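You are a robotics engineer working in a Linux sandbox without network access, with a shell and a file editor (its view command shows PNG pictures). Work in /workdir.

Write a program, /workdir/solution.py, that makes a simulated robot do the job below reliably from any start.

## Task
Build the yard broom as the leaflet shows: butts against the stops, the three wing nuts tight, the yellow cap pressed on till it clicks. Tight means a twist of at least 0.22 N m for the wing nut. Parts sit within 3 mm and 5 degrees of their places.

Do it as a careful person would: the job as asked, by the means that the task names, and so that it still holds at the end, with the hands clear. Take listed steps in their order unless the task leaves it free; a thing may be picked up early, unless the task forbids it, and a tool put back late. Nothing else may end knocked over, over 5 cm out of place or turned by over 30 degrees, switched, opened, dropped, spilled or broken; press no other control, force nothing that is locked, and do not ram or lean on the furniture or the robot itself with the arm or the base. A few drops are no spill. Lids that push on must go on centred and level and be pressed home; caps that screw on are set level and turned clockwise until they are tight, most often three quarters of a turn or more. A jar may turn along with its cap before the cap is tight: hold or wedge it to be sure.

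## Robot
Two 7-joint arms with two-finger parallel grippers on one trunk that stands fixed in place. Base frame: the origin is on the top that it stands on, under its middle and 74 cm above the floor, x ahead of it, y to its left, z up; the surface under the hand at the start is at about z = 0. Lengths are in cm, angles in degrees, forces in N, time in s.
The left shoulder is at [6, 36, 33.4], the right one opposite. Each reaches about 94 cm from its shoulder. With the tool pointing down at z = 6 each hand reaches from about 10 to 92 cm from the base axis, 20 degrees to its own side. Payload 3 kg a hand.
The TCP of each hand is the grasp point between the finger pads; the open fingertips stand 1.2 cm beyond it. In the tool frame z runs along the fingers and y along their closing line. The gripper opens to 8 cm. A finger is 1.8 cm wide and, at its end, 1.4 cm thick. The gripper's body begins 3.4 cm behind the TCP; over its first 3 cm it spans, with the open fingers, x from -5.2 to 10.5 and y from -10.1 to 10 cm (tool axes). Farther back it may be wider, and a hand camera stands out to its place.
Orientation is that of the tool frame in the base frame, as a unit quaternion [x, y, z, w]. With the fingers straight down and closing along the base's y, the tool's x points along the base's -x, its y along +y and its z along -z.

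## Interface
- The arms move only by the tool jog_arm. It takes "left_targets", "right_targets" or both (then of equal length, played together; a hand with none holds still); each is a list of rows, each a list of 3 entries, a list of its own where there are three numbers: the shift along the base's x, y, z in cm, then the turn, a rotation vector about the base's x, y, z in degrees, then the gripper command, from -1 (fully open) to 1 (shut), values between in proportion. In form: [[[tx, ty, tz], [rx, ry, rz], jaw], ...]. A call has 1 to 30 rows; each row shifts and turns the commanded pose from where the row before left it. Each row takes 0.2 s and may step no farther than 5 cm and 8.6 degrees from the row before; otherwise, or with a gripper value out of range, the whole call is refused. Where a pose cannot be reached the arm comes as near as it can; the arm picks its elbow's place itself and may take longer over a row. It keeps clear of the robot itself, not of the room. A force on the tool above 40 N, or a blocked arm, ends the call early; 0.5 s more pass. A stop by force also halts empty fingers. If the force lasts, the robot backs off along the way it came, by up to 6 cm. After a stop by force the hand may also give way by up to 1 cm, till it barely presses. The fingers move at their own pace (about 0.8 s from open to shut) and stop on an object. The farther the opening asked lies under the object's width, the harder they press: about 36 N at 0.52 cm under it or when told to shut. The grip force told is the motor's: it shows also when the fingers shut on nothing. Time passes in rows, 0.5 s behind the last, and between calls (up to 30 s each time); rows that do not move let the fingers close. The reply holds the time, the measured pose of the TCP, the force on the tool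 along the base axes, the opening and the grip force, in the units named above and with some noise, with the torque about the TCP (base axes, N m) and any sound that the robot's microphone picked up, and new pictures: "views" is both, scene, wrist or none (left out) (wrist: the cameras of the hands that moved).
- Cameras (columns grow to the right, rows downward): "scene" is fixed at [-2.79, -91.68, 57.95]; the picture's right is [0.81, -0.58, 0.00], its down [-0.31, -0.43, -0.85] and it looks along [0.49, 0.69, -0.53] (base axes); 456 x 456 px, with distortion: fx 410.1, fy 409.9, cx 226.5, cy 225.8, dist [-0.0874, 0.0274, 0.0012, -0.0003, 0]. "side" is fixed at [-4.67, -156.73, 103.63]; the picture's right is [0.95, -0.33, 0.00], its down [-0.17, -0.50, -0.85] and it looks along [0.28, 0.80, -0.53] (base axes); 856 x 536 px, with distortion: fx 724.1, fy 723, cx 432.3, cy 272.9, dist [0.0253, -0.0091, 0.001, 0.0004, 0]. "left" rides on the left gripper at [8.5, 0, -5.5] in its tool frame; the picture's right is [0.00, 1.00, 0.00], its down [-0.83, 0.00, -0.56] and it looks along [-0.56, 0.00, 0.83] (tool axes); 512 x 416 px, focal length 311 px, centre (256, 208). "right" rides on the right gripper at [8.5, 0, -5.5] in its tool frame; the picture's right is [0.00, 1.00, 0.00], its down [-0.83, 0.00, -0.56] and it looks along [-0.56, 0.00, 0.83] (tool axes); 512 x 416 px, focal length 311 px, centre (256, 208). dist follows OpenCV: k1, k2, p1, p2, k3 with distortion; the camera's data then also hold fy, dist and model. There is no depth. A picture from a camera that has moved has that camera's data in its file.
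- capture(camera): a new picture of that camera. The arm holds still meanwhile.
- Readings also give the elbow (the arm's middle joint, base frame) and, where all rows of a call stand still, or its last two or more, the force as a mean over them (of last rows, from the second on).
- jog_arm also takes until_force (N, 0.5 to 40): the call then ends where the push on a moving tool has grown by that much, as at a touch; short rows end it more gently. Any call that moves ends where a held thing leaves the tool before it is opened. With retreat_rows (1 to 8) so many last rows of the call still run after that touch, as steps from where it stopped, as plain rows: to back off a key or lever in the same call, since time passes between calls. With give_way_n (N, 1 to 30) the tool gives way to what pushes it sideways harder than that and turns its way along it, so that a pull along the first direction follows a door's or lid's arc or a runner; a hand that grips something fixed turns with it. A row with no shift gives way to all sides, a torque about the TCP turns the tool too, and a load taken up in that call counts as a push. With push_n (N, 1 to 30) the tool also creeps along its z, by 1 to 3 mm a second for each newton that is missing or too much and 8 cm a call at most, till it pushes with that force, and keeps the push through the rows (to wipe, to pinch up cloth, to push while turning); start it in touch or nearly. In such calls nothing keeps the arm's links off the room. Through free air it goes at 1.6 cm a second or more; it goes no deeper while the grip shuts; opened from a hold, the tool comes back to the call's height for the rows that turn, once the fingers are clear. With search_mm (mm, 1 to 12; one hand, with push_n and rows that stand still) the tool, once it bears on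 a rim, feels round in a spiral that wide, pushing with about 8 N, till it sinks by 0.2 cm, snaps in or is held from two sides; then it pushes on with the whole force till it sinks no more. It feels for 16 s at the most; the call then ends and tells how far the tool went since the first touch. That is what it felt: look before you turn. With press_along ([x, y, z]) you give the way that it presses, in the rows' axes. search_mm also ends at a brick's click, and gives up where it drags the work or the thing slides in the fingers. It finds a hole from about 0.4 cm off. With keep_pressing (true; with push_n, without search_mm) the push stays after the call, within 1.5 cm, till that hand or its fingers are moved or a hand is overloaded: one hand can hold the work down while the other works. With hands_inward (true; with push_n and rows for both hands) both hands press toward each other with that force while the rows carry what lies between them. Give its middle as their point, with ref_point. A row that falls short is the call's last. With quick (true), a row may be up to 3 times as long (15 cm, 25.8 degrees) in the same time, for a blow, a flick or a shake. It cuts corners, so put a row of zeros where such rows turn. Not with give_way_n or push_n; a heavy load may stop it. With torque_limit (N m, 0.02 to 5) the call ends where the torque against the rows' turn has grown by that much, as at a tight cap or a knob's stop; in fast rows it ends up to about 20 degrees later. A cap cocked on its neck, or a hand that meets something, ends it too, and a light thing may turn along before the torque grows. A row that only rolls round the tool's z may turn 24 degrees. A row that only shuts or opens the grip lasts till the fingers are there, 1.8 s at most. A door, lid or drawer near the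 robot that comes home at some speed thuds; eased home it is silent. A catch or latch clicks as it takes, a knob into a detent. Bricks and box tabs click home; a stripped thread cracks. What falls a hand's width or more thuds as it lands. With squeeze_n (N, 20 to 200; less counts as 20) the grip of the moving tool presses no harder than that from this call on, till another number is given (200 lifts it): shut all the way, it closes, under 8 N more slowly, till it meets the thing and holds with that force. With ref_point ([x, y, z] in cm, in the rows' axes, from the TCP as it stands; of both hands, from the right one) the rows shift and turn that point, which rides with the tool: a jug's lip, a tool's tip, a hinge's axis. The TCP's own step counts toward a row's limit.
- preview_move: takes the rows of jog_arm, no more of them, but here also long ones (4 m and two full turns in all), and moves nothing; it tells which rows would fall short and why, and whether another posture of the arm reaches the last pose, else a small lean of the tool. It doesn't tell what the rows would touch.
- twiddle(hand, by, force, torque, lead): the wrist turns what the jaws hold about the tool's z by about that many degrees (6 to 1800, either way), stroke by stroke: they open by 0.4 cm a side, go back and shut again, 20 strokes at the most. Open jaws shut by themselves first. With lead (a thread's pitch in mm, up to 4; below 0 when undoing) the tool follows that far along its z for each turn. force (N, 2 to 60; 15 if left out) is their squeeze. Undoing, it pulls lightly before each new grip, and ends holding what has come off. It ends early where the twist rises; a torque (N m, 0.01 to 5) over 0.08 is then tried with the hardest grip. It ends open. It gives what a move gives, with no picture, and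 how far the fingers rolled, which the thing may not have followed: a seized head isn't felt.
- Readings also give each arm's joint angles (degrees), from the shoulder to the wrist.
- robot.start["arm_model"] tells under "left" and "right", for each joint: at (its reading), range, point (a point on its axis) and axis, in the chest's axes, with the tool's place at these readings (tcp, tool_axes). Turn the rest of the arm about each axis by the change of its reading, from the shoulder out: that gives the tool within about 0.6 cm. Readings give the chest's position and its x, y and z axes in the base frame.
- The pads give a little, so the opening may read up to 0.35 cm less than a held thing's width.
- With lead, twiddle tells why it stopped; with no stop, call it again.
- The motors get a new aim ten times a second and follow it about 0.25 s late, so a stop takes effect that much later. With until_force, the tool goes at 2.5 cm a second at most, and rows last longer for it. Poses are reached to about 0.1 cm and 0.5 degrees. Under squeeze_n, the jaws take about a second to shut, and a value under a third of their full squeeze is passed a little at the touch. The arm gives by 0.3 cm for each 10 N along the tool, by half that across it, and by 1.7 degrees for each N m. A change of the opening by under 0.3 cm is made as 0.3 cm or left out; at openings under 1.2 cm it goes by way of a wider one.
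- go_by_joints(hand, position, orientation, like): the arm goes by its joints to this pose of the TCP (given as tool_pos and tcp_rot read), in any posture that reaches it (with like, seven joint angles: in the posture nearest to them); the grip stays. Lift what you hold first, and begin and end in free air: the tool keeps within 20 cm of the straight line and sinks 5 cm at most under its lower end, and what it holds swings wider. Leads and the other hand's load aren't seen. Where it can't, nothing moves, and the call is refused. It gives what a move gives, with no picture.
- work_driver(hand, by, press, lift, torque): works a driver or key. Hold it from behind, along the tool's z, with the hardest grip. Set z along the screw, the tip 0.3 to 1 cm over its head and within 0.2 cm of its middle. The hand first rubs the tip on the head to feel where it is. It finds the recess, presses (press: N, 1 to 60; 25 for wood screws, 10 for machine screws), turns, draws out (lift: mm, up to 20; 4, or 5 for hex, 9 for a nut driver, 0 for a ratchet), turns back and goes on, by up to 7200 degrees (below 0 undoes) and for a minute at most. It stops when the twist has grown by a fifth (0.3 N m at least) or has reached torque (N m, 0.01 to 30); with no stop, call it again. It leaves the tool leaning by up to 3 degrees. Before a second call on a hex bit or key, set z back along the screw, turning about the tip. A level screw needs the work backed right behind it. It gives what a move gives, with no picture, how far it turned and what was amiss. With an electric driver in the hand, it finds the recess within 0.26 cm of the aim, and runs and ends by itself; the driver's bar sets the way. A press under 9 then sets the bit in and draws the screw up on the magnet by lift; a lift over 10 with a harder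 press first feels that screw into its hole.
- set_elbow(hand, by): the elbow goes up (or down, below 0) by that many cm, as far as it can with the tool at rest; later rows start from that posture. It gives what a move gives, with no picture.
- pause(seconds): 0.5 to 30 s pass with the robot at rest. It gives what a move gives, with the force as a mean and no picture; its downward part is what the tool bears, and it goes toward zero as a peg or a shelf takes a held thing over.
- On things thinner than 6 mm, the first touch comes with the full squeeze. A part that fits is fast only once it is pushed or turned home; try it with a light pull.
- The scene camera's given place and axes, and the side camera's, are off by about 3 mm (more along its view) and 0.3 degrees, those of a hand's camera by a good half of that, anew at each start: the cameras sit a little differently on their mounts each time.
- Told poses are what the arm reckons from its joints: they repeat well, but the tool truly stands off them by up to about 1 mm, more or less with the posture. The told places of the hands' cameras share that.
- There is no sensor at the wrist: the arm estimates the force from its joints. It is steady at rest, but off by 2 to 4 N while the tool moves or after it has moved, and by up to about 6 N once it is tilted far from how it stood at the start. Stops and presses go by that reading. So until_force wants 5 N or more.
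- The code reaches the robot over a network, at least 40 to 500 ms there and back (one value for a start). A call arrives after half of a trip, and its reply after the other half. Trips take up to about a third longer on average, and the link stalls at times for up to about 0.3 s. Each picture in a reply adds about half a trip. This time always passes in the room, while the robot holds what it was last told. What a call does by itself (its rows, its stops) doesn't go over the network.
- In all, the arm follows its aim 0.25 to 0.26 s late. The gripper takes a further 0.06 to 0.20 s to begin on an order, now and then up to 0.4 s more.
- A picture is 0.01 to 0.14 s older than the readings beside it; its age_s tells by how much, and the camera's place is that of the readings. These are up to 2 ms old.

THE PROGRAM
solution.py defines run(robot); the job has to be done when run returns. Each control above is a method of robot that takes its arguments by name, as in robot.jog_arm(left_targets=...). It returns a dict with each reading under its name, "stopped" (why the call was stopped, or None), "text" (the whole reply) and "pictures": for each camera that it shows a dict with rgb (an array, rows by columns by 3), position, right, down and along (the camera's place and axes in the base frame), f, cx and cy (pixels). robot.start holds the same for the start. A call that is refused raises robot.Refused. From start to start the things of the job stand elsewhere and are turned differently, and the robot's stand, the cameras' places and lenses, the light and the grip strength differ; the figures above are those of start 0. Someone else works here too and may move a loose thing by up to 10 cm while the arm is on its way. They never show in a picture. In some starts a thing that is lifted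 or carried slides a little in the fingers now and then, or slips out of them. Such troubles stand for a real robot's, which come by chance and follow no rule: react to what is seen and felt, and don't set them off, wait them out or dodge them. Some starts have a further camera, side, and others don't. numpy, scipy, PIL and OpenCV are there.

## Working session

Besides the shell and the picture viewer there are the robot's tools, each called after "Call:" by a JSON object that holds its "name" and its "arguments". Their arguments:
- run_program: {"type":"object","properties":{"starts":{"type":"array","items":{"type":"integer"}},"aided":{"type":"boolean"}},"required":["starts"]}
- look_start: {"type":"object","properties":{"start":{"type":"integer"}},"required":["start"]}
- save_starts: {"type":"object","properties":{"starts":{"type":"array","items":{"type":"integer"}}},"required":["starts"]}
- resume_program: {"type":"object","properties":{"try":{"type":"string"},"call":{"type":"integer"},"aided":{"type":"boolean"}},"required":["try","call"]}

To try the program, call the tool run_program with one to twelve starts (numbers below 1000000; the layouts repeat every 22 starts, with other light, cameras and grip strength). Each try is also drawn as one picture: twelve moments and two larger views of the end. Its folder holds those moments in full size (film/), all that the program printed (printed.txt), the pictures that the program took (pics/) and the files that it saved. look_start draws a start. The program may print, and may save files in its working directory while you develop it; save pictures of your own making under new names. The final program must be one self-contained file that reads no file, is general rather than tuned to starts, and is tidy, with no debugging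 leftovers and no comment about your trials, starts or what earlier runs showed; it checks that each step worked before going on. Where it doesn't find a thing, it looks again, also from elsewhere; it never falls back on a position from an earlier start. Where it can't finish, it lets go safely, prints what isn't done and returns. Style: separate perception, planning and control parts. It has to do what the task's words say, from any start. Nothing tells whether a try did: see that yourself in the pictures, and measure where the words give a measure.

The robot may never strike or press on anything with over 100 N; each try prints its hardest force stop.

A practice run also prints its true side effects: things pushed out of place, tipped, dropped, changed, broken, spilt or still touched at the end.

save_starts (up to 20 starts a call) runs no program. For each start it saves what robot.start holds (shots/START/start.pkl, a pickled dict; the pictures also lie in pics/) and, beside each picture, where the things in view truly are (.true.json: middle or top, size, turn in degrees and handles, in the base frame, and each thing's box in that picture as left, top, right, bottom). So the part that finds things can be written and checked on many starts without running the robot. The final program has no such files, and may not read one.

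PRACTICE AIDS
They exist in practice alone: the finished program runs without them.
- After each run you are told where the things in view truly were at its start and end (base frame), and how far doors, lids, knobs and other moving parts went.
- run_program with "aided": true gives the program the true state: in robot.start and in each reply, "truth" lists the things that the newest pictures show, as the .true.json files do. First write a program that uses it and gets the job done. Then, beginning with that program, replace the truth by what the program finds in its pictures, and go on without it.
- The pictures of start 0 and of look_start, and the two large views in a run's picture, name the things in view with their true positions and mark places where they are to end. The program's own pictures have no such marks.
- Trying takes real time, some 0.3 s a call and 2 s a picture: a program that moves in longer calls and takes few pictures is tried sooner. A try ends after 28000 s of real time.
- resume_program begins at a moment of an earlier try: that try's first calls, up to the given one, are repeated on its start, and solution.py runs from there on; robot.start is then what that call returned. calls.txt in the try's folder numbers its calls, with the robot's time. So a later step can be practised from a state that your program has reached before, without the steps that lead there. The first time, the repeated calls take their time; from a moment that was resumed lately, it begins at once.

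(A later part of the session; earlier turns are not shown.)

```bash
cd /workdir; cat src/p60*.py
```

```text
class Handler:
    """Finds, takes, carries and sets down things with both hands, and checks each of these."""

    def __init__(self, robot):
        start = robot.start
        arms = [Arm(side, start["arm_model"][side], start["chest position"]) for side in ("left", "right")]
        self.robot, self.hands, self.shop = robot, [Hand(robot, arm) for arm in arms], Workshop(arms)
        self.together = False

    def hand(self, arm):
        return self.hands[self.shop.arms.index(arm)]

    def other(self, hand):
        return self.hands[1 - self.hands.index(hand)]

    def travel(self, hand, goal, then=()):
        """Bring a hand to a stance by a clear route, from which it can also go on through those of then."""
        load = moved(hand.held, balls(hand.load.kind.solids)) if hand.load else None
        other = self.other(hand)
        routes = self.shop.routes(hand.arm, hand.stance, goal, hand.opening, load, self.shop.obstacles(hand.load),
                                  other.arm.barrier(other.stance))
        for route in itertools.islice(routes, 8):
            if hand.reaches([*route, *then]):
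                hand.follow(route, 3.5 if hand.load else 4.8)
                return
        self.shop.refused.append((hand.arm, [goal, *then][-1]))
        raise NoWay(f"the {hand.side} hand has no clear way")

    def park(self, hand):
        if np.linalg.norm(hand.tool.p - hand.arm.parking[:3]) > 2.0:
            self.travel(hand, hand.arm.parking)

    def bring(self, hand, goal, then=()):
        """Travel, with the other hand out of the way unless the two work together."""
        if not self.together:
            self.park(self.other(hand))
        self.travel(hand, goal, then)

    def bring_to_any(self, hand, goals):
        for goal in goals:
            with contextlib.suppress(NoWay):
                return self.bring(hand, goal)
        raise NoWay(f"the {hand.side} hand has no clear way")

    def survey(self, tour):
        """Pictures of the table from high up, as near these places as the arms get, with the cameras calibrated."""
        pictures = {hand: [] for hand in self.hands}
        for side, x, y, pitch, roll in tour:
            hand = self.hands[side]
            with contextlib.suppress(Trouble):
                hand.follow([np.array([x, y, 36, 0, pitch, roll], float)], 4.8)
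            if pitch < -20:
                pictures[hand].append(hand.picture())
        for hand in self.hands:
            calibrate(hand.camera, pictures[hand], hand.width)
        return [View(picture, hand.camera, hand.width) for hand in self.hands for picture in pictures[hand]]

    def look_down(self, point, height, hand=None):
        """A view from as nearly over a point, and at this height, as can be had: by this hand, or else by either."""
        for z, shift in itertools.product(sorted({height, 22, 28}, key=lambda z: abs(z - height)), (0, -5, 5, -9)):
            eye = np.array([point[0] + shift, point[1], z])
            for each in [hand] if hand else sorted(self.hands, key=lambda h: abs(np.linalg.norm(eye - h.arm.shoulder) - 48)):
                each.opening = 8.0
                with contextlib.suppress(NoWay):
                    self.bring_to_any(each, self.shop.viewpoints(each.arm, eye, each.stance)[:3])
                    return each.look()
        raise NoWay("no hand can look there")

    def sightings(self, kind, views, examined, near=None):
        """The poses at which these views show things of a kind that are not yet accounted for.

        Washers and nuts show only as specks from afar, so each new speck gets a close look, the nearest first.
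        """
        shop = self.shop
        if kind not in SMALL_PARTS:
            yield from (pose for pose in kind.find(views)
                        if shop.is_new(kind, pose) and shop.on_work_place(pose(middle_of(kind))[None]))
            return
        spots = find_specks(views, shop.vacant) + find_blots(views, shop.one(COVER).pose) + self.strays(views)
        for spot in spots if near is None else sorted(spots, key=lambda spot: np.linalg.norm(spot - near)):
            if shop.is_new(kind, Pose(spot)) and all(np.linalg.norm((spot - other)[:2]) > 2.0 for other, _ in examined):
                with contextlib.suppress(NoWay):
                    view = self.look_down(spot, 17)
                    if np.isclose(spot[2], FAN_TOP):
                        fits = [Fit(Spot(p), 1.0, 1.0) for p in self.strays([view]) if np.linalg.norm(p - spot) < 1.5]
                    else:
                        fits = [kind.find(spot, floor, [view]) for floor in shop.floors(spot)]
                    log('speck', spot, [(fp(fit.pose), round(fit.share, 2)) for fit in fits])
                    fits = [fit for fit in fits if shop.is_new(kind, fit.pose)]
                    examined.append((spot, fits))
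                    yield from good(fits, 0.6 if kind is WASHER else 0.5)[:1]

    def strays(self, views):
        return find_strays(views, self.shop.site) if self.shop.fitted(BAR) else []

    def search(self, kind, near):
        """What might be a thing that is looked for: over a place, round about that, and then all over the table.

        At last, a small part may be the speck that is most like one and where the fingers have not yet been.
        """
        about = [near + 12 * level(yaw) for yaw in (90, 270, 0, 180)]
        far = sorted(self.shop.lookouts(), key=lambda spot: np.linalg.norm(spot - near[:2]))
        views, examined = [], []
        for point, height in [(near, 24)] * (kind in SMALL_PARTS) + [(point, 36) for point in [near, *about, *far]]:
            with contextlib.suppress(NoWay):
                views.append(self.look_down(point, height))
                yield from self.sightings(kind, views[-3:], examined, near)
        fits = [fit._replace(share=fit.share - np.linalg.norm(spot - near) / 100) for spot, fits in examined for fit in fits]
        for spot in (pose(middle_of(kind)) for pose in good(fits, 0.2)):
            if self.shop.vacant(spot[None]) and not self.shop.failures_at(spot):
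                yield Spot(spot)
        raise Trouble(f"a {kind.name} is not to be found")

    def gauge(self, thing):
        """Measure, from two sides, the height and the tilt of a thing that lies on top of others; tell whether it is there."""
        aside = 6 * (thing.pose.R[:, 0] + thing.pose.R[:, 1])
        with contextlib.suppress(NoWay):
            views = [self.look_down(thing.middle + side * aside, 28) for side in (1, -1)]
            fit = fit_fallen(thing.kind.shape, thing.pose, views, middle_of(thing.kind))
            log('gauged', fp(thing.pose), '->', fp(fit.pose), round(fit.share, 2))
            if fit.share < 0.35:
                return False
            thing.pose = fit.pose
        return True

    def sight_tray(self):
        """The tray is loose, and may have been pushed along with a part beside it."""
        tray = self.shop.one(TRAY)
        with contextlib.suppress(NoWay):
            view = self.look_down(tray.middle, 34)
            fit = fit_again(TRAY, shifted_to(TRAY, tray.pose, view), [], view)
            log('tray', fp(tray.pose), '->', fp(fit.pose), fit.share)
            if fit.share > 0.6:
                tray.pose = fit.pose

    def find_again(self, thing):
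        """Find a thing that is lost. It may lie on top of others, or have fallen into a seat."""
        shop, kind = self.shop, thing.kind
        before = thing.pose = kind.rest(thing.pose)
        thing.seat, thing.lost = None, True
        if kind in SMALL_PARTS and Obstacles(shop.all(TRAY)).near(thing.body, 3.0):
            self.sight_tray()
        try:
            for pose in self.search(kind, thing.middle):
                log('found', kind.name, fp(pose))
                reversed_ = kind is GRIP and pose.R[:, 0] @ before.R[:, 0] < 0 and not is_upright(pose, 0)
                thing.pose = half_turned(pose, GRIP_LENGTH) if reversed_ else pose
                on_top = (kind not in (*SMALL_PARTS, CAP) and not is_upright(pose, 0)
                          and (lowest(thing.body) > 0.3 or not is_level(pose) or shop.obstacles(thing).near(thing.body, -0.2)))
                if (not on_top or self.gauge(thing)) and shop.is_new(kind, thing.pose):
                    break
                thing.pose = before
        except Trouble:
            thing.pose = before
            raise
        thing.roll *= np.linalg.norm(thing.pose.p - before.p) < 3.0
        thing.seat, thing.lost = shop.seat_at(kind, thing.pose), False
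        if thing.seat:
            thing.pose = shop.site @ thing.seat
        else:
            thing.home, thing.half_turns = False, 0

    def refit(self, thing, view):
        """Correct a thing's pose from a close view; tell whether it is still there."""
        fit = fit_again(thing.kind, thing.pose, self.shop.floors(thing.middle), view)
        log('refit', thing.kind.name, fp(thing.pose), '->', fp(fit.pose), round(fit.share, 2), round(fit.ends, 2))
        there = fit.share > (0.35 if thing.kind is COVER and thing.seat or thing.kind is NUT else 0.45)
        if there:
            thing.pose = fit.pose
        return there

    def top_view(self, hand, thing):
        """A view of a thing from where the hand is or, if that is too slanting to measure by, from above."""
        if unit((hand.tool @ CAMERA_MOUNT).p - thing.middle)[2] < 0.6 and not is_upright(thing.pose, 0):
            with contextlib.suppress(NoWay):
                return self.look_down(thing.middle, 17, hand)
        return hand.look()

    def confirm(self, thing, view):
        if not self.refit(thing, view):
            thing.lost = True
            raise Trouble(f"the {thing.kind.name} is not where it was")

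    def reach_for(self, hand, thing, grasp):
        """Look at a thing from close by, and bring the fingers down to their place on it."""
        hand.opening, before = grasp.opening, thing.pose
        goal = hand.arm.stance(thing.pose @ grasp.tool)
        self.bring(hand, backed(goal, HOVER, grasp.peek), [backed(goal, HOVER), goal])
        if grasp.opening and not grasp.blind:
            view = self.top_view(hand, thing) if abs(goal[4]) > 15 else hand.look()
            self.confirm(thing, view)
            if thing.kind is HANDLE and grasp.peek:
                thing.pose, thing.roll = on_its_hole(thing.pose, view)
                log('ROLL', thing.roll)
                if abs(thing.roll) > MOST_ROLL:
                    thing.lost = True
                    raise Trouble("the hole of the handle does not face up")
        body = moved(thing.pose @ grasp.tool, gripper_balls(round(grasp.opening, 1)))
        if thing.pose.R[:, 2] @ before.R[:, 2] < 0.97 or not thing.seat and self.shop.obstacles(thing).near(body, -0.1):
            raise Trouble(f"the {thing.kind.name} does not lie as it did")
        hand.opening, goal = grasp.opening, hand.arm.stance(thing.pose @ grasp.tool)
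        along = stance_axes(goal)[:, 2]
        if abs(goal[4] - hand.stance[4]) > 5 or abs(goal[3] - hand.stance[3]) > 10:
            self.travel(hand, backed(goal, HOVER), [goal])
        hand.move(backed(goal, HOVER), backed(goal, LIFT))
        hand.settle(backed(goal, LIFT), 0.06 if thing.kind in SMALL_PARTS else 0.12)
        unsure = grasp.blind or not grasp.opening
        depth = hand.tool.p[2] - goal[2] + grasp.touch * (1.0 if unsure else 0.4)
        met = hand.feel(along * depth / -along[2], 8.0, 0.15 if unsure else 0.5)
        if met and hand.tool.p[2] > goal[2] + (1.0 if unsure else 0.3):
            self.fail_at(hand, thing, f"the fingers met something over the {thing.kind.name}")

    def fail_at(self, hand, thing, message):
        """Give up this way of getting at a thing, and have the thing looked for anew."""
        self.shop.refused.append((hand.arm, hand.stance))
        thing.lost = not thing.seat
        raise Trouble(message)

    def seize(self, hand, thing, grasp):
        self.reach_for(hand, thing, grasp)
        hand.shut()
        log('width', hand.width, 'expected', grasp.width)
        hand.grasp = grasp._replace(width=max(hand.width, 0.68)) if grasp.blind else grasp
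        if not hand.grips(hand.grasp.width):
            self.fail_at(hand, thing, f"the fingers missed the {thing.kind.name}")

    def take(self, way):
        thing, hand, grasp = way.thing, self.hand(way.arm), way.grasp
        self.seize(hand, thing, grasp)
        hand.source = thing.pose
        off = (hand.tool.inv() @ thing.pose @ grasp.tool).p
        hand.hold(thing, grasp.tool.inv().shifted(off * (1, 0, 1)) @ Pose(R=turn(thing.roll * bool(grasp.peek) * EX)))
        hand.seen = hand.held
        if thing.kind is BUNDLE and grasp.peek or thing.kind in (GRIP, CAP) and way.seat:
            hand.seen = self.see_load(hand)
        hand.withdraw()
        return hand

    def see_load(self, hand):
        """How the load sits in the fingers, by the hand's camera."""
        kind = hand.load.kind
        slack = (0.5, 0.05, 0.15, {HANDLE.name: 8, COVER.name: 2}.get(kind.name, 0.3), 1.0 if kind is BUNDLE else 3.0, 0.5)
        view = hand.look()
        fit = max((fit_pose(kind.shape, hand.load.pose.shifted(shift * hand.tool.R[:, 0]), [view], slack,
                            (9, 6, 4, 3, 2, 1.5), hand.tool) for shift in (0, 0.25, -0.25, 0.5, -0.5, 0.8, -0.8)),
                  key=lambda fit: fit.share + 0.3 * fit.ends - 0.25 * np.linalg.norm((hand.tool @ hand.seen).p - fit.pose.p))
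        held = hand.tool.inv() @ fit.pose
        change = held @ hand.held.inv()
        log('in hand', kind.name, change.p, turn_vector(change.R), round(fit.share, 2), round(fit.ends, 2))
        if fit.share < 0.3 or not hand.grips(hand.grasp.width):
            raise Trouble(f"the {kind.name} is not in the fingers as it was taken")
        return held

    def check_load(self, hand):
        """Allow for what the load has slid in the fingers; tell by how much it has turned.

        One picture does not tell which way a small part has slid, so that has to be put back and taken anew.
        """
        seen = self.see_load(hand)
        change = seen @ hand.seen.inv()
        turned = np.linalg.norm(turn_vector(change.R))
        if hand.load.kind not in SMALL_PARTS:
            hand.seen = seen
            hand.hold(hand.load, change @ hand.held)
        elif np.linalg.norm(seen.p - hand.seen.p) > 0.25 or turned > 6.0:
            raise Trouble(f"the {hand.load.kind.name} has slid in the fingers")
        return turned

    def set_down(self, hand, target, resting):
        """Let the load go at a target, and see whether it has come to rest as foreseen."""
        thing, goal = hand.load, hand.arm.stance(target @ hand.grasp.tool)
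        self.bring(hand, backed(raised(goal, LIFT), HOVER - LIFT), [goal])
        hand.move(raised(goal, LIFT), raised(goal, 1.5), step=2.5)
        hand.sink(goal[2])
        hand.open(hand.grasp.opening)
        thing.pose = resting
        hand.move(backed(hand.stance, LIFT), backed(hand.stance, HOVER), step=2.5)
        if hand.grasp.blind or not self.refit(thing, self.top_view(hand, thing)):
            self.find_again(thing)

    def drag(self, way):
        """Pull a thing along under the shut fingers, and see where it has got to."""
        thing, hand, shift = way.thing, self.hand(way.arm), way.target.p - way.thing.pose.p
        self.reach_for(hand, thing, way.grasp)
        self.shop.refused.append((hand.arm, hand.stance))
        thing.pose, thing.lost, thing.roll = way.target, True, 0.0
        hand.jog([hand.row()] * 3 + [hand.row(shift / 18)] * 18, push_n=6)
        hand.withdraw()
        self.find_again(thing)

    def transfer(self, way):
        if way.grasp.opening:
            self.set_down(self.take(way), way.target, way.thing.kind.rest(way.target))
        else:
            self.drag(way)

    def free_hands(self):
        """Put back what the hands hold, unless it is in its seat, and draw them off."""
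        self.together = False
        for hand in self.hands:
            hand.jog([hand.row()])
            if hand.load and (hand.load.seat or not hand.grips(hand.grasp.width)):
                hand.load.lost, hand.load = not hand.load.seat, None
            if not hand.load and hand.opening < hand.width + 0.3:
                hand.open(min(hand.width + 1.2, 8.0))
            if hand.tool.p[2] < 12:
                hand.withdraw()
        for hand in self.hands:
            if hand.load:
                self.set_down(hand, hand.source, hand.source)

    def find_broom(self):
        """Look for the broom's head round where it was."""
        head = self.shop.head()
        view = self.look_down(head.middle, 36)
        head.pose = shifted_to(head.kind, head.pose, view)
        self.sight_broom(view)

    def sight_broom(self, view):
        head = self.shop.head()
        self.confirm(head, view)
        self.shop.set_site(rests_level(0)(head.pose))

    def check_table(self):
        """See whether the larger loose parts lie where they are thought to."""
        for thing in self.shop.parts:
            if not (thing.seat or thing.lost or thing.kind in SMALL_PARTS):
                with contextlib.suppress(NoWay):
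                    thing.lost = not self.refit(thing, self.look_down(thing.middle, 28))

    def recover(self, thorough):
        """Free the hands and find what was lost. Parts that are fast in the broom are found with it."""
        for hand in self.hands:
            if hand.missed is not None:
                self.shop.refused += [(hand.arm, hand.missed + (0, 0, 0, yaw, 0, 0)) for yaw in range(-60, 61, 20)]
            hand.missed = None
        self.free_hands()
        if thorough:
            self.check_table()
        fast = [t for t in self.shop.parts if t.lost and t.seat and t.kind not in (BUNDLE, *SMALL_PARTS)]
        if fast and self.shop.fitted(BUNDLE):
            self.find_broom()
            for thing in fast:
                thing.lost = False
        lost = [thing for thing in self.shop.parts if thing.lost]
        for thing in lost:
            thing.seat = None
        for thing in lost:
            self.find_again(thing)

    def stand_down(self):
        """Leave nothing in the hands, and take them out of the way. What cannot be put back is lowered where it is."""
        with contextlib.suppress(Trouble, self.robot.Refused):
            self.free_hands()
        for hand in self.hands:
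            with contextlib.suppress(Trouble, self.robot.Refused):
                if hand.load:
                    hand.sink(hand.tool.p[2] - lowest(hand.load.body))
                    hand.open(hand.grasp.opening)
                    hand.withdraw()
                if hand.arm.parking is not None:
                    self.park(hand)
```

```bash
cd /workdir; cat src/p20*.py | sed -n 1,400p | grep -n "^def \|^class \|    def " ; grep -n "def fit_again" -A14 src/p40*.py; grep -n "def bundle_seat\|^SEATS\|def seats\|BUNDLE_SEATS\|def seats_of" -A8 src/p40*.py | head -60
```

```text
12:class Camera:
15:    def __init__(self):
20:class View:
23:    def __init__(self, picture, camera, opening):
36:    def _hide_fingers(self):
43:    def outline(self, corners):
48:    def hide(self, corners):
52:    def project(self, points):
56:    def on_level(self, pixels, z):
62:    def sample(self, image, pixels, mode=cv2.INTER_LINEAR):
69:    def shows(self, pixels, border=3):
74:    def cue(self, name):
89:    def mask(self, colour):
108:def gather(edges):
114:def image_normals(view, points, tangents):
121:def edge_offsets(view, pixels, normals, cue, reach):
138:def match_edges(shape, pose, view, reach):
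154:def fit_pose(shape, guess, views, slack, reaches=(8, 5, 3, 2, 1.5), axes=None):
181:def edge_scores(shape, pose, view, shifts, blur):
196:def gradient(view, cue, blur):
204:def level_shifts(span, step):
209:def search_pose(shape, poses, views, shifts, blur=1.5, keep=1):
218:def best_fit(shape, guesses, views, slack, **options):
222:def calibrate(camera, pictures, opening):
486:def fit_again(kind, pose, floors, view):
487-    """The fit of a thing that was last known to be at this pose. A thing that looks the same when turned keeps its axes."""
488-    middle = pose(middle_of(kind))
489-    if kind in SMALL_PARTS:
490-        fit = likeliest([kind.find(middle, floor, [view], pose.R[:, 2]) for floor in floors], pose.R[:, 2])
491-        if kind is WASHER:
492-            return fit._replace(pose=Pose(fit.pose.p, swing(pose.R[:, 2], fit.pose.R[:, 2]) @ pose.R))
493-        return fit if fit.pose.R[:, 0] @ pose.R[:, 0] > 0 else fit._replace(pose=half_turned(fit.pose))
494-    slack = RAISED if lowest(moved(pose, balls(kind.solids))) > 0.3 else ON_TABLE
495-    shifts = np.outer(np.arange(-1.2, 1.21, 0.1), pose.R[:, 1]) if kind in (BUNDLE, HANDLE) else level_shifts(1.2, 0.1)
496-    shifted, = search_pose(kind.shape, [pose], [view], shifts, 2.0)
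497-    fits = [fit_pose(kind.shape, guess, [view], slack, reaches, Pose.flat(*guess(middle_of(kind)), guess.yaw))
498-            for guess, reaches in ((pose, (14, 9, 6, 4, 3, 2, 1.5)), (shifted, (6, 4, 3, 2, 1.5)))]
499-    fit = fits[fits[1].share > fits[0].share + 0.03]
500-    return on_its_tie(fit, [view]) if kind is BUNDLE else fit
```

```bash
cd /workdir; cat src/p50*.py
```

```text
# ======================================================================================
# Control
# ======================================================================================

class Hand:
    """One arm with its gripper and its camera. It keeps the last readings and knows its load."""

    def __init__(self, robot, arm):
        self.robot, self.arm, self.side = robot, arm, arm.side
        self.camera = Camera()
        self.bias = np.zeros(3)
        self.opening = 8.0
        self.load = self.held = self.seen = self.grasp = self.source = self.missed = None
        self.clicked = False
        self.read(robot.start)

    def read(self, reply):
        mine = {key[len(self.side) + 1:]: value for key, value in reply.items() if key.startswith(self.side)}
        self.tool = Pose(mine["tool_pos"] + self.bias, Rotation.from_quat(mine["tcp_rot"]).as_matrix())
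        self.width, self.force, self.moment = mine["width"], np.array(mine["wrist_force"]), np.array(mine["moment"])
        self.stopped, self.reply = reply["stopped"], reply
        self.clicked |= any(sound in str(reply.get("heard")) for sound in ("click", "snap"))
        if self.load:
            self.load.pose = self.tool @ self.held

    @property
    def stance(self):
        return self.arm.stance(self.tool)

    def path(self, stances, step=4.5, angle=8.0):
        """The stances, a row apart, that lead from where the tool is through these."""
        path = [self.stance]
        for stance in stances:
            path.extend(between(path[-1], stance, step, angle))
        return path[1:]

    def rows(self, stances, step=4.9, angle=8.5):
        poses = [stance_pose(stance) for stance in [self.stance, *self.path(stances, step, angle)]]
        return [self.row(b.p - a.p, turn_vector(b.R @ a.R.T)) for a, b in zip(poses, poses[1:])]

    def row(self, shift=(0, 0, 0), spin=(0, 0, 0)):
        return [[float(x) for x in shift], [float(x) for x in spin], float(np.clip(1 - self.opening / 4, -1, 1))]

    def jog(self, rows, **options):
        self.read(self.robot.jog_arm(**{self.side + "_targets": rows}, **options))
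        if self.load and "left the tool" in str(self.stopped):
            raise Trouble(f"the {self.load.kind.name} slipped out of the fingers")

    def reaches(self, stances):
        """Ask the robot whether the arm gets through these stances."""
        reply = self.robot.preview_move(**{self.side + "_targets": self.rows(stances, 40.0, 40.0)[:30]})
        return not reply.get(self.side + " hand would fall short")

    def square(self):
        """The elbow drifts sideways as the arm moves about; bring it back while the tool stays."""
        joints, elbow = self.reply[self.side + "_joint angles"], self.reply[self.side + "_elbow"]
        drifted = abs(joints[2]) > (3 if elbow[1] > self.arm.wall - 19 else 22)
        if drifted and self.tool.p[2] > 7.0 and self.arm.ease(self.stance) > -1.0:
            with contextlib.suppress(self.robot.Refused):
                self.read(self.robot.go_by_joints(
                    hand=self.side, position=self.reply[self.side + "_tool_pos"],
                    orientation=self.reply[self.side + "_tcp_rot"],
                    like=[float(angle) for angle in self.arm.squared(self.stance, joints)]))

    def move(self, *stances, step=4.5):
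        """Go a short way through free air."""
        self.jog(self.rows(stances, step)[:30])
        if self.stopped or np.linalg.norm(stances[-1][:3] - self.tool.p) > 1.0:
            self.missed = None if self.stopped else stances[-1]
            raise Trouble(f"the {self.side} arm was held up: {self.stopped or 'out of reach'}")

    def follow(self, route, step):
        """Go a long way; beside a wall in short legs, so that the elbow cannot drift into it."""
        path, size = self.path(route, step), 3 if self.arm.cramped else 26
        for first in range(0, len(path), size):
            self.square()
            self.move(*path[first:first + size], step=4.9)
        self.square()

    def settle(self, stance, within=0.12, points=((0, 0, 0),)):
        """Bring these points of the tool right over their places at a stance.

        The joints stick in small steps, so the tool is lifted a little and comes down anew till it is there.
        """
        goal = stance_pose(stance)
        for attempt in range(16):
            if np.linalg.norm((goal(points) - self.tool(points)) * (1, 1, 0.3), axis=1).max() < within + 0.003 * attempt:
                return
            self.jog([self.row(goal.p - self.tool.p + 0.8 * EZ, turn_vector(goal.R @ self.tool.R.T)), self.row()]
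                     + [self.row(-drop * EZ) for drop in (0.4, 0.25, 0.15)])

    def push(self, shift, force, step):
        """Shift the tool slowly, and at last more slowly, till it pushes with this force; tell whether it came to that."""
        length = np.linalg.norm(shift)
        slow = min(length, 0.6)
        counts = (int(np.clip(np.ceil((length - slow) / step), 0, 24)), int(np.clip(np.ceil(slow / min(step, 0.15)), 1, 6)))
        self.jog([self.row(unit(shift) * part / count) for part, count in zip((length - slow, slow), counts)
                  for _ in range(count)], until_force=force)
        return bool(self.stopped)

    def feel(self, shift, force=6.0, step=0.3):
        """Shift the tool till something is met; tell whether it was. The force reading wavers, so a touch must repeat."""
        goal, met = self.tool.p + shift, np.inf
        for _ in range(4):
            left = (goal - self.tool.p) @ unit(shift)
            if not self.push(left * unit(shift), force, step if met == np.inf else 0.15):
                return False
            left = (goal - self.tool.p) @ unit(shift)
            if left < 0.15 or met - left < 0.15:
                break
            met = left
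        return True

    def sink(self, height, force=6.0, step=0.3):
        return self.feel((height - self.tool.p[2]) * EZ, force, step)

    def stroke(self, step, **options):
        """Turn the upright tool clockwise about itself, as far as the wrist goes with ease; tell whether it was stopped."""
        angle = min(self.arm.mid_yaw(self.tool.p) - 90 - self.stance[3], -step)
        count = min(int(np.ceil(-angle / step - 0.1)), 30)
        self.jog([self.row(spin=angle / count * EZ)] * count, **options)
        return bool(self.stopped)

    def open(self, opening):
        self.opening, self.load = opening, None
        self.jog([self.row()])

    def shut(self):
        self.opening = 0.0
        self.jog([self.row()])

    def hold(self, thing, held):
        self.load, self.held = thing, held
        thing.pose = self.tool @ held

    def placing(self, pose):
        """The stance that puts the load at this pose."""
        return self.arm.stance(pose @ self.held.inv())

    def grips(self, width):
        return -0.55 < self.width - width < 0.35

    def withdraw(self):
        """Straight up from among the things, then back along the tool as far as the arm goes."""
        up = raised(self.stance, LIFT)
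        self.jog(self.rows([up, backed(up, HOVER - LIFT)], 2.5))
        if self.stopped:
            raise Trouble(f"the {self.side} arm was held up: {self.stopped}")

    def picture(self):
        self.jog([self.row()], views="wrist")
        return self.reply["pictures"][self.side]

    def look(self):
        """Take a picture, and from now on count the tool's place as that picture does."""
        view = View(self.picture(), self.camera, self.width)
        self.bias += view.tool.p - self.tool.p
        self.read(self.reply)
        return view
```

```bash
cd /workdir; sed -n 1,140p src/p40*.py | grep -v "^$" | head -150; grep -n "    def \|^def \|^class " src/p40*.py | sed -n 1,200p | awk -F'(' '{print $1}' | tr '\n' ' ' | sed 's/  */ /g'
```

```text
# ======================================================================================
# Planning. A stance is a tool pose as six numbers: x, y, z, yaw, pitch and roll.
# ======================================================================================
# A solid is a box with a pad round it, in a thing's axes turned by yaw.
Solid = namedtuple("Solid", "low high pad yaw", defaults=[0.0, 0.0])
Kind = namedtuple("Kind", "name solids shape find grasps rest seats", defaults=[None] * 5)
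# A grasp: the tool's pose in the thing's axes, the width between the fingers and their opening
# before. An exact one is fit for assembly. The hand first looks from peek farther on the camera's
# side, and it sets the thing down with the pitch put, which may tip the thing over. With touch,
# the fingertips go on down till they meet what the thing lies on. A blind one takes what it finds
# between the fingers. Shut fingers drag a thing.
Grasp = namedtuple("Grasp", "tool width opening cost exact peek put touch blind", defaults=[0.0, False, 0.0, 0.0, False, False])
# A transfer takes a thing to a target on the table or, with a seat, into the broom.
Transfer = namedtuple("Transfer", "thing arm grasp target seat", defaults=[None])
GRID_BOUNDS = TABLE + ((0, 0), (6, 0))
GRID = np.array(list(itertools.product(*map(np.arange, *GRID_BOUNDS))))
FINGERTIP = 1.2
LIFT, HOVER = 3.0, 7.0
NUT_GRIP, WING_CLEARANCE = FINGERTIP + 0.35, 4.6
# How far the plans keep an arm from the rest of the robot: as a rule, and where nothing else will do.
CAUTION, DARING = 1.5, -1.5
# How much of the room that is kept round an arm's links can be given up.
LINK_SLACK = 2.8
LAST_RESORT = 30
MOST_MOVES, MOST_TROUBLES = 60, 10
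# The angle by which the handle's hole may be off the top, and the stroke that rolls the handle a quarter turn.
MOST_ROLL, QUARTER_ROLL = 18.0, 3.8
class Thing:
    """Something on the table. Once it is in the broom it has a seat: its pose in the shell's axes.
    Some parts have yet to be brought home after that. The pose of the handle leaves out how far it lies rolled.
    """
    def __init__(self, kind, pose):
        self.kind, self.pose, self.seat, self.lost = kind, pose, None, False
        self.home, self.half_turns, self.roll = False, 0, 0.0
    @property
    def middle(self):
        return self.pose(middle_of(self.kind))
    @property
    def body(self):
        return moved(self.pose, balls(self.kind.solids))
def grid_cells(spots):
    """The numbers of the points of GRID that lie nearest to these spots."""
    size = np.int32(GRID_BOUNDS[1] - GRID_BOUNDS[0])
    return np.clip(np.int32(np.round(spots - GRID_BOUNDS[0])), 0, size - 1) @ (size[1], 1)
def corners(solid):
    return np.array(list(itertools.product(*zip(solid.low, solid.high))))
def balls(solids, spacing=1.5):
    """Rows of x, y, z and radius that fill these solids."""
    return np.vstack([moved(Pose.flat(0, 0, 0, solid.yaw), np.array(list(itertools.product(
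        *(np.linspace(a, b, int(np.ceil((b - a) / spacing)) + 1) for a, b in zip(solid.low, solid.high)), [solid.pad]))))
        for solid in solids])
def middle_of(kind):
    return np.mean([np.add(solid.low, solid.high) / 2 for solid in kind.solids if not solid.yaw], axis=0)
def lowest(body):
    return np.min(body[:, 2] - body[:, 3])
def moved(pose, body):
    return np.column_stack([pose(body[:, :3]), body[:, 3]])
@functools.lru_cache(maxsize=None)
def gripper_balls(opening):
    inner = opening / 2
    fingers = [Solid((-0.9, min(side * a, side * b), z0), (0.9, max(side * a, side * b), z1)) for side in (1, -1)
               for a, b, z0, z1 in ((inner, inner + 1.4, -0.6, FINGERTIP), (inner + 0.3, inner + 2.3, -3.4, -1.8))]
    housing = [Solid((-1.6, -8.6, -8.9), (1.6, 8.6, -4.9), 1.5), Solid((-5.2, -1.8, -8.5), (-5.2, 1.8, -4.5)),
               Solid((9.23, 0, -6.58), (9.23, 0, -6.58), 1.85), Solid((4, 0, -9), (8, 0, -9), 1.2),
               Solid((0, 0, -22), (0, 0, -14), 6.0)]
    return np.vstack([balls(fingers, 1.0), balls(housing, 2.0)])
def gap_between(body, other):
    """The least distance between two sets of balls."""
    a, b = body.reshape(-1, 1, 4), other.reshape(1, -1, 4)
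    return np.min(np.linalg.norm(a[..., :3] - b[..., :3], axis=-1) - a[..., 3] - b[..., 3])
class Obstacles:
    """The solids of some things."""
    def __init__(self, things):
        pairs = [(thing, solid) for thing in things for solid in thing.kind.solids]
        self.things = [thing for thing, _ in pairs]
        low, high, origins = np.reshape([(s.low, s.high, t.pose.p) for t, s in pairs], (-1, 3, 3)).transpose(1, 0, 2)
        self.axes = np.reshape([t.pose.R @ turn(s.yaw * EZ) if s.yaw else t.pose.R for t, s in pairs], (-1, 3, 3))
        self.centres = origins + np.einsum("nij,nj->ni", self.axes, (low + high) / 2)
        self.halves = (high - low) / 2
        self.pads = np.array([solid.pad for _, solid in pairs])
        self.spans = np.einsum("nij,nj->ni", np.abs(self.axes), self.halves) + self.pads[:, None]
    def clearances(self, spots, z=1.5):
        """How far each of these spots, at this height over the table, is from the nearest solid."""
        points = np.column_stack([spots[:, :2], np.full(len(spots), z)])
        local = np.einsum("pnj,njk->pnk", points[:, None] - self.centres, self.axes)
        return np.min(np.linalg.norm(np.maximum(np.abs(local) - self.halves, 0), axis=-1) - self.pads, axis=1)
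    def gaps(self, body, reach):
        """How near these balls come to each solid, counted up to reach; below zero they are in it."""
        span = body[:, 3].max() + reach
        low, high = body[:, :3].min(0) - span, body[:, :3].max(0) + span
        gaps = np.full(len(self.things), float(reach))
        for n in np.flatnonzero(np.all((self.centres + self.spans > low) & (self.centres - self.spans < high), 1)):
            beyond = np.abs((body[:, :3] - self.centres[n]) @ self.axes[n]) - self.halves[n]
            outside = np.maximum(beyond, 0)
            distances = np.sqrt(np.einsum("ij,ij->i", outside, outside))
            if not distances.all():
                distances += np.minimum(beyond.max(1), 0)
            gaps[n] = min(np.min(distances - body[:, 3]) - self.pads[n], reach)
        return gaps
    def near(self, body, margin):
        """The things that come nearer to these balls than the margin."""
        return list(dict.fromkeys(self.things[n] for n in np.flatnonzero(self.gaps(body, margin) < margin)))
    def arm_gaps(self, arm, stances):
        """How deep an arm's links go into each solid. The robot keeps clear of itself."""
        return self.gaps(arm.links(stances), 0.0) * [thing.kind not in (ARM_BASE, POLE) for thing in self.things]
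    def pin(self, body):
34:class Thing: 40: def __init__ 45: def middle 49: def body 53:def grid_cells 59:def corners 63:def balls 70:def middle_of 74:def lowest 78:def moved 83:def gripper_balls 93:def gap_between 99:class Obstacles: 102: def __init__ 112: def clearances 118: def gaps 132: def near 136: def arm_gaps 140: def pin 145:def stance_axes 149:def stance_pose 153:def raised 157:def backed 162:def between 169:class Arm: 175: def __init__ 184: def cramped 188: def stance 194: def posture 207: def mid_yaw 211: def ease 214: def eases 228: def comfort 233: def forearm 239: def links 245: def bulk 252: def barrier 259: def passes 262: def squared 268:def lowest_corner 273:def leaning 279:def shell_grasps 287:def cover_grasps 293:def bar_grasps 301:def bundle_grasps 310:def handle_grasps 315:def washer_grasps 329:def grip_grasps 340:def cap_grasps 348:def nut_grasps 360: def grasp 364: def pinch 380:def blind_grasps 393:def is_level 397:def rests_level 402:def bundle_rest 406:def tube_rest 410:def rod 414:def plate 423:def slot 429:def on_studs 434:def along_handle 439:def on_handle 486:def fit_again 503:def shifted_to 509:def lies_at 516:def survey_tour 527:class Workshop: 530: def __init__ 538: def furnish 548: def all 551: def loose 554: def fitted 557: def one 560: def head 564: def free_seats 568: def team 573: def steadying 584: def straddling 594: def way_back 606: def swing_handle 612: def seat_at 621: def seat_on_handle 628: def turners 635: def room_for_two 649: def team_comforts 655: def obstacles 658: def rooms 666: def set_site 673: def correct 677: def floor 685: def floors 690: def over_fan 695: def on_work_place 701: def vacant 705: def is_new 713: def in_the_way 716: def site_costs 718: def comfort 732: def roomy_sites 748: def likely_sites 769: def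 rehearse 787: def choose_site 803: def parking_stance 812: def allows 824: def was_refused 827: def failures_at 830: def picks 845: def effort 850: def fittings 857: def fitters 862: def deliveries 866: def parkings 901: def side_step 910: def merit 924: def drag 945: def rolling 955: def make_way 967: def toward_groove 976: def next_bundle 987: def hemmed_in 995: def next_part 1012: def next_move 1022: def plan_move 1034: def routes 1049: def clear 1063: def cost 1083: def lookouts 1088: def viewpoints 
```

```bash
cd /workdir; sed -n '279,310p;420,484p;527,690p' src/p40*.py | grep -v "^$"
```

```text
def shell_grasps(pose):
    """By the walls of the handle's channel or, where those are out of reach, by a stud."""
    return (leaning(2.3, SHELL_FLOOR + 0.12, [0], 3.34, 5.0, 0, True)
            + [grasp for x in (2.5, 5.9) for grasp in leaning(x, SHELL_FLOOR + 0.08, (-18, -10, 10, 18), 3.34, 5.0, 2 * x, True)]
            + [Grasp(tool_pose(stud + (STOP_TOP + 0.2 + FINGERTIP) * EZ, yaw), 2 * STUD_RADIUS, 2.4, LAST_RESORT)
               for stud in STUDS[:2] for yaw in (0, 180)])
def cover_grasps(pose):
    """By the knob; the exact ones bring a hole into the camera's view."""
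    return [Grasp(tool_pose((KNOB_X, y, COVER_THICK + 0.15 + FINGERTIP), yaw), KNOB_WIDTH, 3.8, 0, y * yaw < 0, 2.0)
            for y in (0, 2.9, -2.9) for yaw in (90, -90)]
def bar_grasps(pose):
    """The exact ones bring a hole into the camera's view. On top of other things, the fingers go as deep as they can."""
    depth = min(BAR_THICK + 0.4, pose.p[2] - 0.03)
    return [Grasp(tool_pose((0, y, FINGERTIP - deep), yaw), 2 * BAR_HALF[0], 4.2, cost + max(abs(y) - 3.5, 0),
                  y * yaw < 0 and abs(y) < 4, 2.0, touch=deep < BAR_THICK + 0.2)
            for y in (0, 3.5, -3.5, 5.5, -5.5) for yaw in (90, -90) for deep, cost in ((depth, 0), (0.0, LAST_RESORT))]
def bundle_grasps(pose):
    """The exact ones have the tie in the camera's view."""
    upright = [Grasp(tool_pose((x, 0, FINGERTIP - 0.6), yaw), width, width + 1.3, abs(x - 17) / 2,
                     yaw == 0 and 12 < x < 17, max(x - 5, 0) * (yaw == 0 and x < 17))
               for x, width in ((16, 2.1), (13.5, 2.0), (22, 2.3), (28, 2.6), (7.5, 1.8), (3, 1.8)) for yaw in (0, 180)]
    return upright + [grasp for x, radius in ((1.2, 0.9), (4, 0.9), (25, 1.23), (29, 1.33))
                      for grasp in leaning(x, 0.1 - radius, (-32, -18, 18, 32), 2 * radius, 2 * radius + 1.3, abs(x - 17) / 2)]
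def handle_grasps(pose):
    return solids
def slot(number):
    """Where a bundle lies in the shell: the grooves fan out from a point on the handle's side."""
    return (Pose.flat(FAN_CENTRE, 0, SHELL_FLOOR + BUTT_RADIUS, 180 + (number - 3.5) * FAN_STEP)
            @ Pose(STOP_RADIUS * EX))
def on_studs():
    """Where washer and nut meet on each stud."""
    return [Pose.flat(*stud[:2], 3.5, yaw) for stud in STUDS for yaw in range(0, 180, 30)]
def along_handle(kind):
    """How far from the handle's thick end the mouth of the grip or the cap sits when it is home."""
    return kind.seats[0].p[0] - HANDLE.seats[0].p[0]
def on_handle(x):
    return [Pose((STUDS[2][0] - HANDLE_HOLE + x, 0, SHELL_FLOOR + HANDLE_FLAT))]
SHELL = Kind("shell", plate(SHELL_FLOOR)
             + [Solid((-7.4, -10, 0), (0.8, 10, STOP_TOP)), Solid((1.2, -1.7, 0), (7.2, 1.7, 1.9))]
             + [Solid(stud + STUD_RADIUS * EZ, stud + (STUD_TOP - STUD_RADIUS) * EZ, STUD_RADIUS) for stud in STUDS],
             shell_shape, find_shells, shell_grasps, rests_level(0), [Pose()])
BUNDLE = Kind("bundle", [rod(0, 9.5, BUTT_RADIUS), rod(9, 21, 1.12), rod(20, BUNDLE_LENGTH, 1.4)],
              bundle_shape, find_bundles, bundle_grasps, bundle_rest, [slot(number) for number in range(8)])
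BAR = Kind("clamp bar", [Solid((-1.3, -11.8, -BAR_THICK), (1.3, 11.8, 0))], bar_shape, find_bars, bar_grasps,
           rests_level(BAR_THICK), [Pose.flat(KNOB_X, 0, 2.7, yaw) for yaw in (0, 180)])
HANDLE = Kind("handle", [rod(0, HANDLE_STEP, HANDLE_RADIUS), rod(HANDLE_STEP - 1, HANDLE_LENGTH, SPIGOT_RADIUS)],
              handle_shape, find_handles, handle_grasps, rests_level(HANDLE_RADIUS), on_handle(0))
COVER = Kind("cover", plate(COVER_THICK) + [Solid((KNOB_X - 1, -5.9, 0), (KNOB_X + 1, 5.9, KNOB_TOP))],
             cover_shape, find_covers, cover_grasps, rests_level(0), [Pose(2.8 * EZ)])
WASHER = Kind("washer", [Solid((-0.9, -0.9, -WASHER_THICK), (0.9, 0.9, 0))],
              washer_shape, fit_washer, washer_grasps, rests_level(WASHER_THICK), on_studs())
NUT = Kind("wing nut", [Solid((-0.6, -0.6, 0), (0.6, 0.6, BOSS_HEIGHT)), Solid((-1.5, 0, 1.0), (1.5, 0, 1.7), 0.2)],
           nut_shape, fit_nut, nut_grasps, nut_rest, on_studs())
GRIP = Kind("grip", [rod(0, GRIP_LENGTH, GRIP_RADIUS)], grip_shape, find_grips, grip_grasps,
            tube_rest(GRIP_RADIUS), on_handle(HANDLE_STEP))
CAP = Kind("cap", [Solid((0.7, -0.7, -0.7), (1.6, 0.7, 0.7), 0.7), rod(2.3, CAP_LENGTH, 0.9)],
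           cap_shape, find_caps, cap_grasps, tube_rest(CAP_RADIUS), on_handle(HANDLE_LENGTH - CAP_DEPTH))
TRAY = Kind("tray", [Solid((*TRAY_OUTLINE[0], 0), (*TRAY_OUTLINE[2], TRAY_TOP - 0.1))]
            + [Solid((0.9, y - 0.5, 0), (5.0, y + 0.5, 2.0)) for y in (-7, 7)]
            + [Solid((x - 1.5, y - 0.35, 0), (x + 1.5, y + 0.35, 1.7)) for x, y, _ in WASHERS_ON_TRAY],
            tray_shape, find_trays)
LEAFLET = Kind("leaflet", [Solid((0, -LEAFLET_HALF, -16), (32, LEAFLET_HALF, 0), 0.3),
                           Solid((10, -LEAFLET_HALF, -16), (32, LEAFLET_HALF, 0), 0.9)])
OTHER_WORK = Kind("other work", [Solid((12, -100, 0), (100, -2, 5)), Solid((31, -100, 0), (100, 0, 30))])
WALL = Kind("wall", [Solid((0, -200, 0), (20, 200, 150))])
ARM_BASE = Kind("robot", [Solid((0, 0, 0), (0, 0, 45), 9.0), Solid((-16, -6.5, 0), (-3, 6.5, 1), 3.0)])
POLE = Kind("pole", [Solid((-4, 0, 0), (0, 0, 60), 5.5)])
# The room that the broom takes, and that which the hands need round and over it.
HEAD_ROOM = Kind("head", plate(3.5) + [Solid(stud + (-1.4, -1.4, 0), stud + (1.4, 1.4, 5.6)) for stud in STUDS])
FAN_ROOM = Kind("fan", [Solid((x - 7, -half, 0), (x, half, 3)) for x, half in zip(range(-7, -35, -7), (11, 12, 13, 14.3))])
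TIPS_ROOM = Kind("tips", [Solid((-37, -15.3, 0), (-31, 15.3, 3))])
LANE_ROOM = Kind("lane", [Solid((7, -2.7, 0), (15, 2.7, 3)), Solid((15, -1.3, 0), (35, 1.3, 3))])
TAIL_ROOM = Kind("tail", [Solid((21, -3.0, 0), (47, 3.0, 3))])
HAND_ROOM = Kind("hands", [Solid((x0, -half, 6), (x1, half, 25)) for x0, x1, half in ((-19, 6, 20), (6, 45, 10), (45, 48, 4))])
SMALL_PARTS = (WASHER, NUT)
# The leaflet's steps: what is fitted, how many of it, and the room that must be free for it.
STEPS = [(SHELL, 1, HEAD_ROOM), (BUNDLE, 8, FAN_ROOM), (BAR, 1, HEAD_ROOM), (HANDLE, 1, LANE_ROOM), (COVER, 1, HEAD_ROOM),
         (WASHER, 3, HEAD_ROOM), (NUT, 3, TAIL_ROOM), (GRIP, 1, TAIL_ROOM), (CAP, 1, TAIL_ROOM)]
class Workshop:
    """What is known of the table, and the plans that follow from it."""
    def __init__(self, arms):
        self.arms = arms
        self.parts = []
        self.fixtures = [Thing(ARM_BASE, Pose(arm.shoulder * (1, 1, 0))) for arm in arms]
        self.fixtures += [Thing(POLE, Pose()), Thing(WALL, Pose((87.5, 0, 0)))]
        self.site = self.planned = None
        self.barriers, self.refused, self.caution, self.dragging = {}, [], CAUTION, False
    def furnish(self, tray, leaflet, wall, tips):
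        """Note the fixtures. The table beyond the bundles' tips is left to the other work."""
        self.parts = []
        self.fixtures[4:] = [Thing(TRAY, tray), Thing(LEAFLET, leaflet @ Pose(R=turn(-LEAFLET_LEAN * EY))),
                             Thing(WALL, Pose.flat(0, wall, 0, 90)), Thing(OTHER_WORK, Pose((tips - 3.5) * EY))]
        for arm, other in zip(self.arms, self.arms[::-1]):
            arm.wall = wall
            arm.parking = self.parking_stance(arm)
            self.barriers[other] = arm.barrier(arm.parking)
    def all(self, kind):
        return [thing for thing in self.parts + self.fixtures if thing.kind is kind]
    def loose(self, kind):
        return [thing for thing in self.all(kind) if not thing.seat]
    def fitted(self, kind):
        return [thing for thing in self.all(kind) if thing.seat]
    def one(self, kind):
        return self.all(kind)[0]
    def head(self):
        """The part by which the broom's place is seen."""
        return (self.fitted(COVER) or self.all(SHELL))[0]
    def free_seats(self, kind):
        return [seat for seat in kind.seats
                if all(np.linalg.norm((seat.p - thing.seat.p)[:2]) > 1.0 for thing in self.fitted(kind))]
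    def team(self):
        """The arm to whose side the handle points, which works at its end, and the one that works at the head meanwhile."""
        first = int(self.site.R[1, 0] < 0)
        return self.arms[first], self.arms[1 - first]
    def steadying(self, kind):
        """The arm and the grasp by which the broom can be held: by the cover's knob, the end of the handle, or the grip."""
        arm, fixed = self.team()[kind is COVER], Obstacles(self.fixtures)
        grasps = (kind.grasps(self.site) if kind is not HANDLE else
                  [Grasp(tool_pose((x, 0, FINGERTIP - 0.65), yaw), 2 * SPIGOT_RADIUS, 3.6) for x in (29, 26, 23) for yaw in (180, 0)])
        for grasp in grasps:
            if self.allows(arm, self.site @ kind.seats[0] @ grasp.tool, grasp.opening, fixed):
                return arm, grasp._replace(peek=0.0)
        self.refused.clear()
        raise Trouble(f"the broom cannot be held by its {kind.name}")
    def straddling(self):
        """The arm and the grasp whose fingers stand either side of the handle. It leans back to leave room at the head."""
        arm, handle = self.team()[0], self.one(HANDLE)
        opening = 2 * SPIGOT_RADIUS + 1.1
        for (yaw, pitch), x in itertools.product(((180, 22), (0, -25), (180, 12), (180, 0), (0, 0)), (30, 27, 24)):
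            tool = tool_pose((x, 0, lowest_corner(pitch) - 0.65), yaw, pitch)
            if self.allows(arm, handle.pose @ tool, opening, self.obstacles(handle)):
                return arm, Grasp(tool, 2 * SPIGOT_RADIUS, opening)
        return self.steadying(HANDLE)
    def way_back(self, slack):
        """A slide by the cover's knob to where the broom was to be built, if it is this far off and that place is free."""
        ends, cover, fixed = np.outer((-30, 35), EX), self.one(COVER), Obstacles(self.fixtures)
        if (not cover.seat or np.linalg.norm(self.site(ends) - self.planned(ends), axis=1).max() < slack
                or self.in_the_way(moved(self.planned, balls(HEAD_ROOM.solids + FAN_ROOM.solids + LANE_ROOM.solids)), 0.0)):
            return None
        target = self.planned @ cover.seat
        picks = self.picks(cover, cover.pose, without=[thing for thing in self.parts if thing.seat])
        ways = [Transfer(cover, arm, grasp, target) for arm, grasp in picks
                if self.allows(arm, target @ grasp.tool, grasp.opening, fixed)]
        return min(ways, key=lambda way: way.grasp.cost, default=None)
    def swing_handle(self, angle):
        """The handle, with all that is on it, has been seen at this angle to the head."""
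        swung = Pose.flat(*STUDS[2], angle) @ Pose(-STUDS[2])
        for thing in self.fitted(HANDLE) + self.fitted(GRIP) + self.fitted(CAP):
            self.correct(thing, self.site @ swung @ thing.kind.seats[0])
    def seat_at(self, kind, pose):
        """The free seat, if any, into which a thing at this pose has fallen when its turn had come."""
        earlier = STEPS[:[step[0] for step in STEPS].index(kind)]
        if kind is SHELL or any(self.loose(step[0]) for step in earlier):
            return None
        if kind in (GRIP, CAP):
            return self.seat_on_handle(kind, pose)
        return next((seat for seat in self.free_seats(kind) if lies_at(kind, pose, self.site @ seat)), None)
    def seat_on_handle(self, kind, pose):
        """The seat of a grip or cap that is seen at this pose, if it has been started on the handle."""
        handle = self.one(HANDLE).pose
        ends = handle.inv()(pose(np.outer((0, GRIP_LENGTH if kind is GRIP else CAP_BODY), EX)))
        started = np.abs(ends[:, 1:]).max() < 1.2 and ends[:, 0].min() < HANDLE_LENGTH - 0.3
        return self.site.inv() @ handle @ Pose(ends[:, 0].min() * EX) if started else None
    def turners(self, seat):
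        """The arms that can give a nut in this seat half a turn at a stroke, the one with most ease first."""
        fixed, spot = Obstacles(self.fixtures), self.site(seat.p + NUT_GRIP * EZ)
        arms = [arm for arm in self.arms if all(self.allows(arm, tool_pose(spot, arm.mid_yaw(spot) + yaw), WING_CLEARANCE, fixed)
                                                for yaw in range(-90, 91, 30))]
        return sorted(arms, key=lambda arm: -min(arm.comfort(spot), 5.0))
    def room_for_two(self):
        """Whether one arm can work at the handle, and beyond its end, while the other holds the cover and turns the nuts."""
        (arm, grasp), (mate, knob), fixed = self.steadying(HANDLE), self.steadying(COVER), Obstacles(self.fixtures)
        handle, seats = self.site @ HANDLE.seats[0], NUT.seats[::6]
        tools = [handle @ tool_pose((HANDLE_LENGTH + x, y, z), 0) for x, y, z in ((7.7, 0, 0.1), (6.5, 2, 4), (6.5, -2, 4))]
        beyond = np.array([arm.stance(tool) for tool in tools])
        at_head = [np.r_[spot, mate.mid_yaw(spot) + yaw, 0, 0]
                   for spot in (self.site(seat.p + NUT_GRIP * EZ) for seat in seats) for yaw in range(-90, 91, 45)]
        at_head.append(mate.stance(self.site @ COVER.seats[0] @ knob.tool))
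        return (all(mate in self.turners(seat) for seat in seats)
                and arm.ease(beyond) > 0 and fixed.arm_gaps(arm, beyond).min() > 1.0 - LINK_SLACK
                and not any(fixed.near(moved(tool, gripper_balls(3.0)), 0.8) for tool in tools)
                and mate.passes(np.array(at_head), arm.barrier(arm.stance(handle @ grasp.tool)), DARING))
    def team_comforts(self, axes, origins):
        """Per pose of the shell: how well within reach the work of both arms lies."""
        ends = [np.min([arm.comfort(axes @ (x * EX) + origins) for x in (27, 34, 41)], axis=0) + 1.5 for arm in self.arms]
        heads = [np.min([arm.comfort(axes @ stud + origins) for stud in STUDS], axis=0) + 1.0 for arm in self.arms]
        return np.choose(axes[:, 1, 0] < 0, np.minimum(ends, heads[::-1]))
    def obstacles(self, *but, also=()):
        return Obstacles([thing for thing in [*self.parts, *self.fixtures, *also] if thing not in but])
    def rooms(self, kind):
        """The rooms that the broom comes to fill before a thing of this kind is fitted.
        Till the shell is in place, bundles may lie where the fan will be.
        """
        last = 0 if kind is BUNDLE and self.loose(SHELL) else [step[0] for step in STEPS].index(kind)
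        return [Thing(room, self.site) for room in {room.name: room for _, _, room in STEPS[:last + 1]}.values()]
    def set_site(self, pose):
        """The shell is to lie here, or lies here with all that is fitted to it."""
        self.site = pose
        for thing in self.parts:
            if thing.seat:
                thing.pose = pose @ thing.seat
    def correct(self, thing, pose):
        """A part of the broom has been seen at this pose; from now on it moves with the broom from there."""
        thing.pose, thing.seat = pose, self.site.inv() @ pose
    def floor(self, spot):
        """The height of what a small thing at this spot would lie on."""
        plates = ((self.one(TRAY), TRAY_OUTLINE, TRAY_TOP), (self.one(COVER), OUTLINE, COVER_THICK))
        tops = [thing.pose.p[2] + top for thing, outline, top in plates if within(outline, thing.pose.inv()(spot))]
        if self.fitted(BUNDLE) and Obstacles(self.fitted(BUNDLE)).clearances(np.array([spot]))[0] < 0.5:
            tops.append(2.5)
        return max(tops, default=0.0)
    def floors(self, spot):
        """The heights on which a small thing near this spot may lie. A nut may have fallen on its stud."""
        on_stud = self.fitted(WASHER) and np.linalg.norm((self.site(STUDS) - spot)[:, :2], axis=1).min() < 1.5
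        return {self.floor(spot + 1.5 * level(yaw)) for yaw in range(0, 360, 45)} | ({THREAD_START} if on_stud else set())
    def over_fan(self, points):
```

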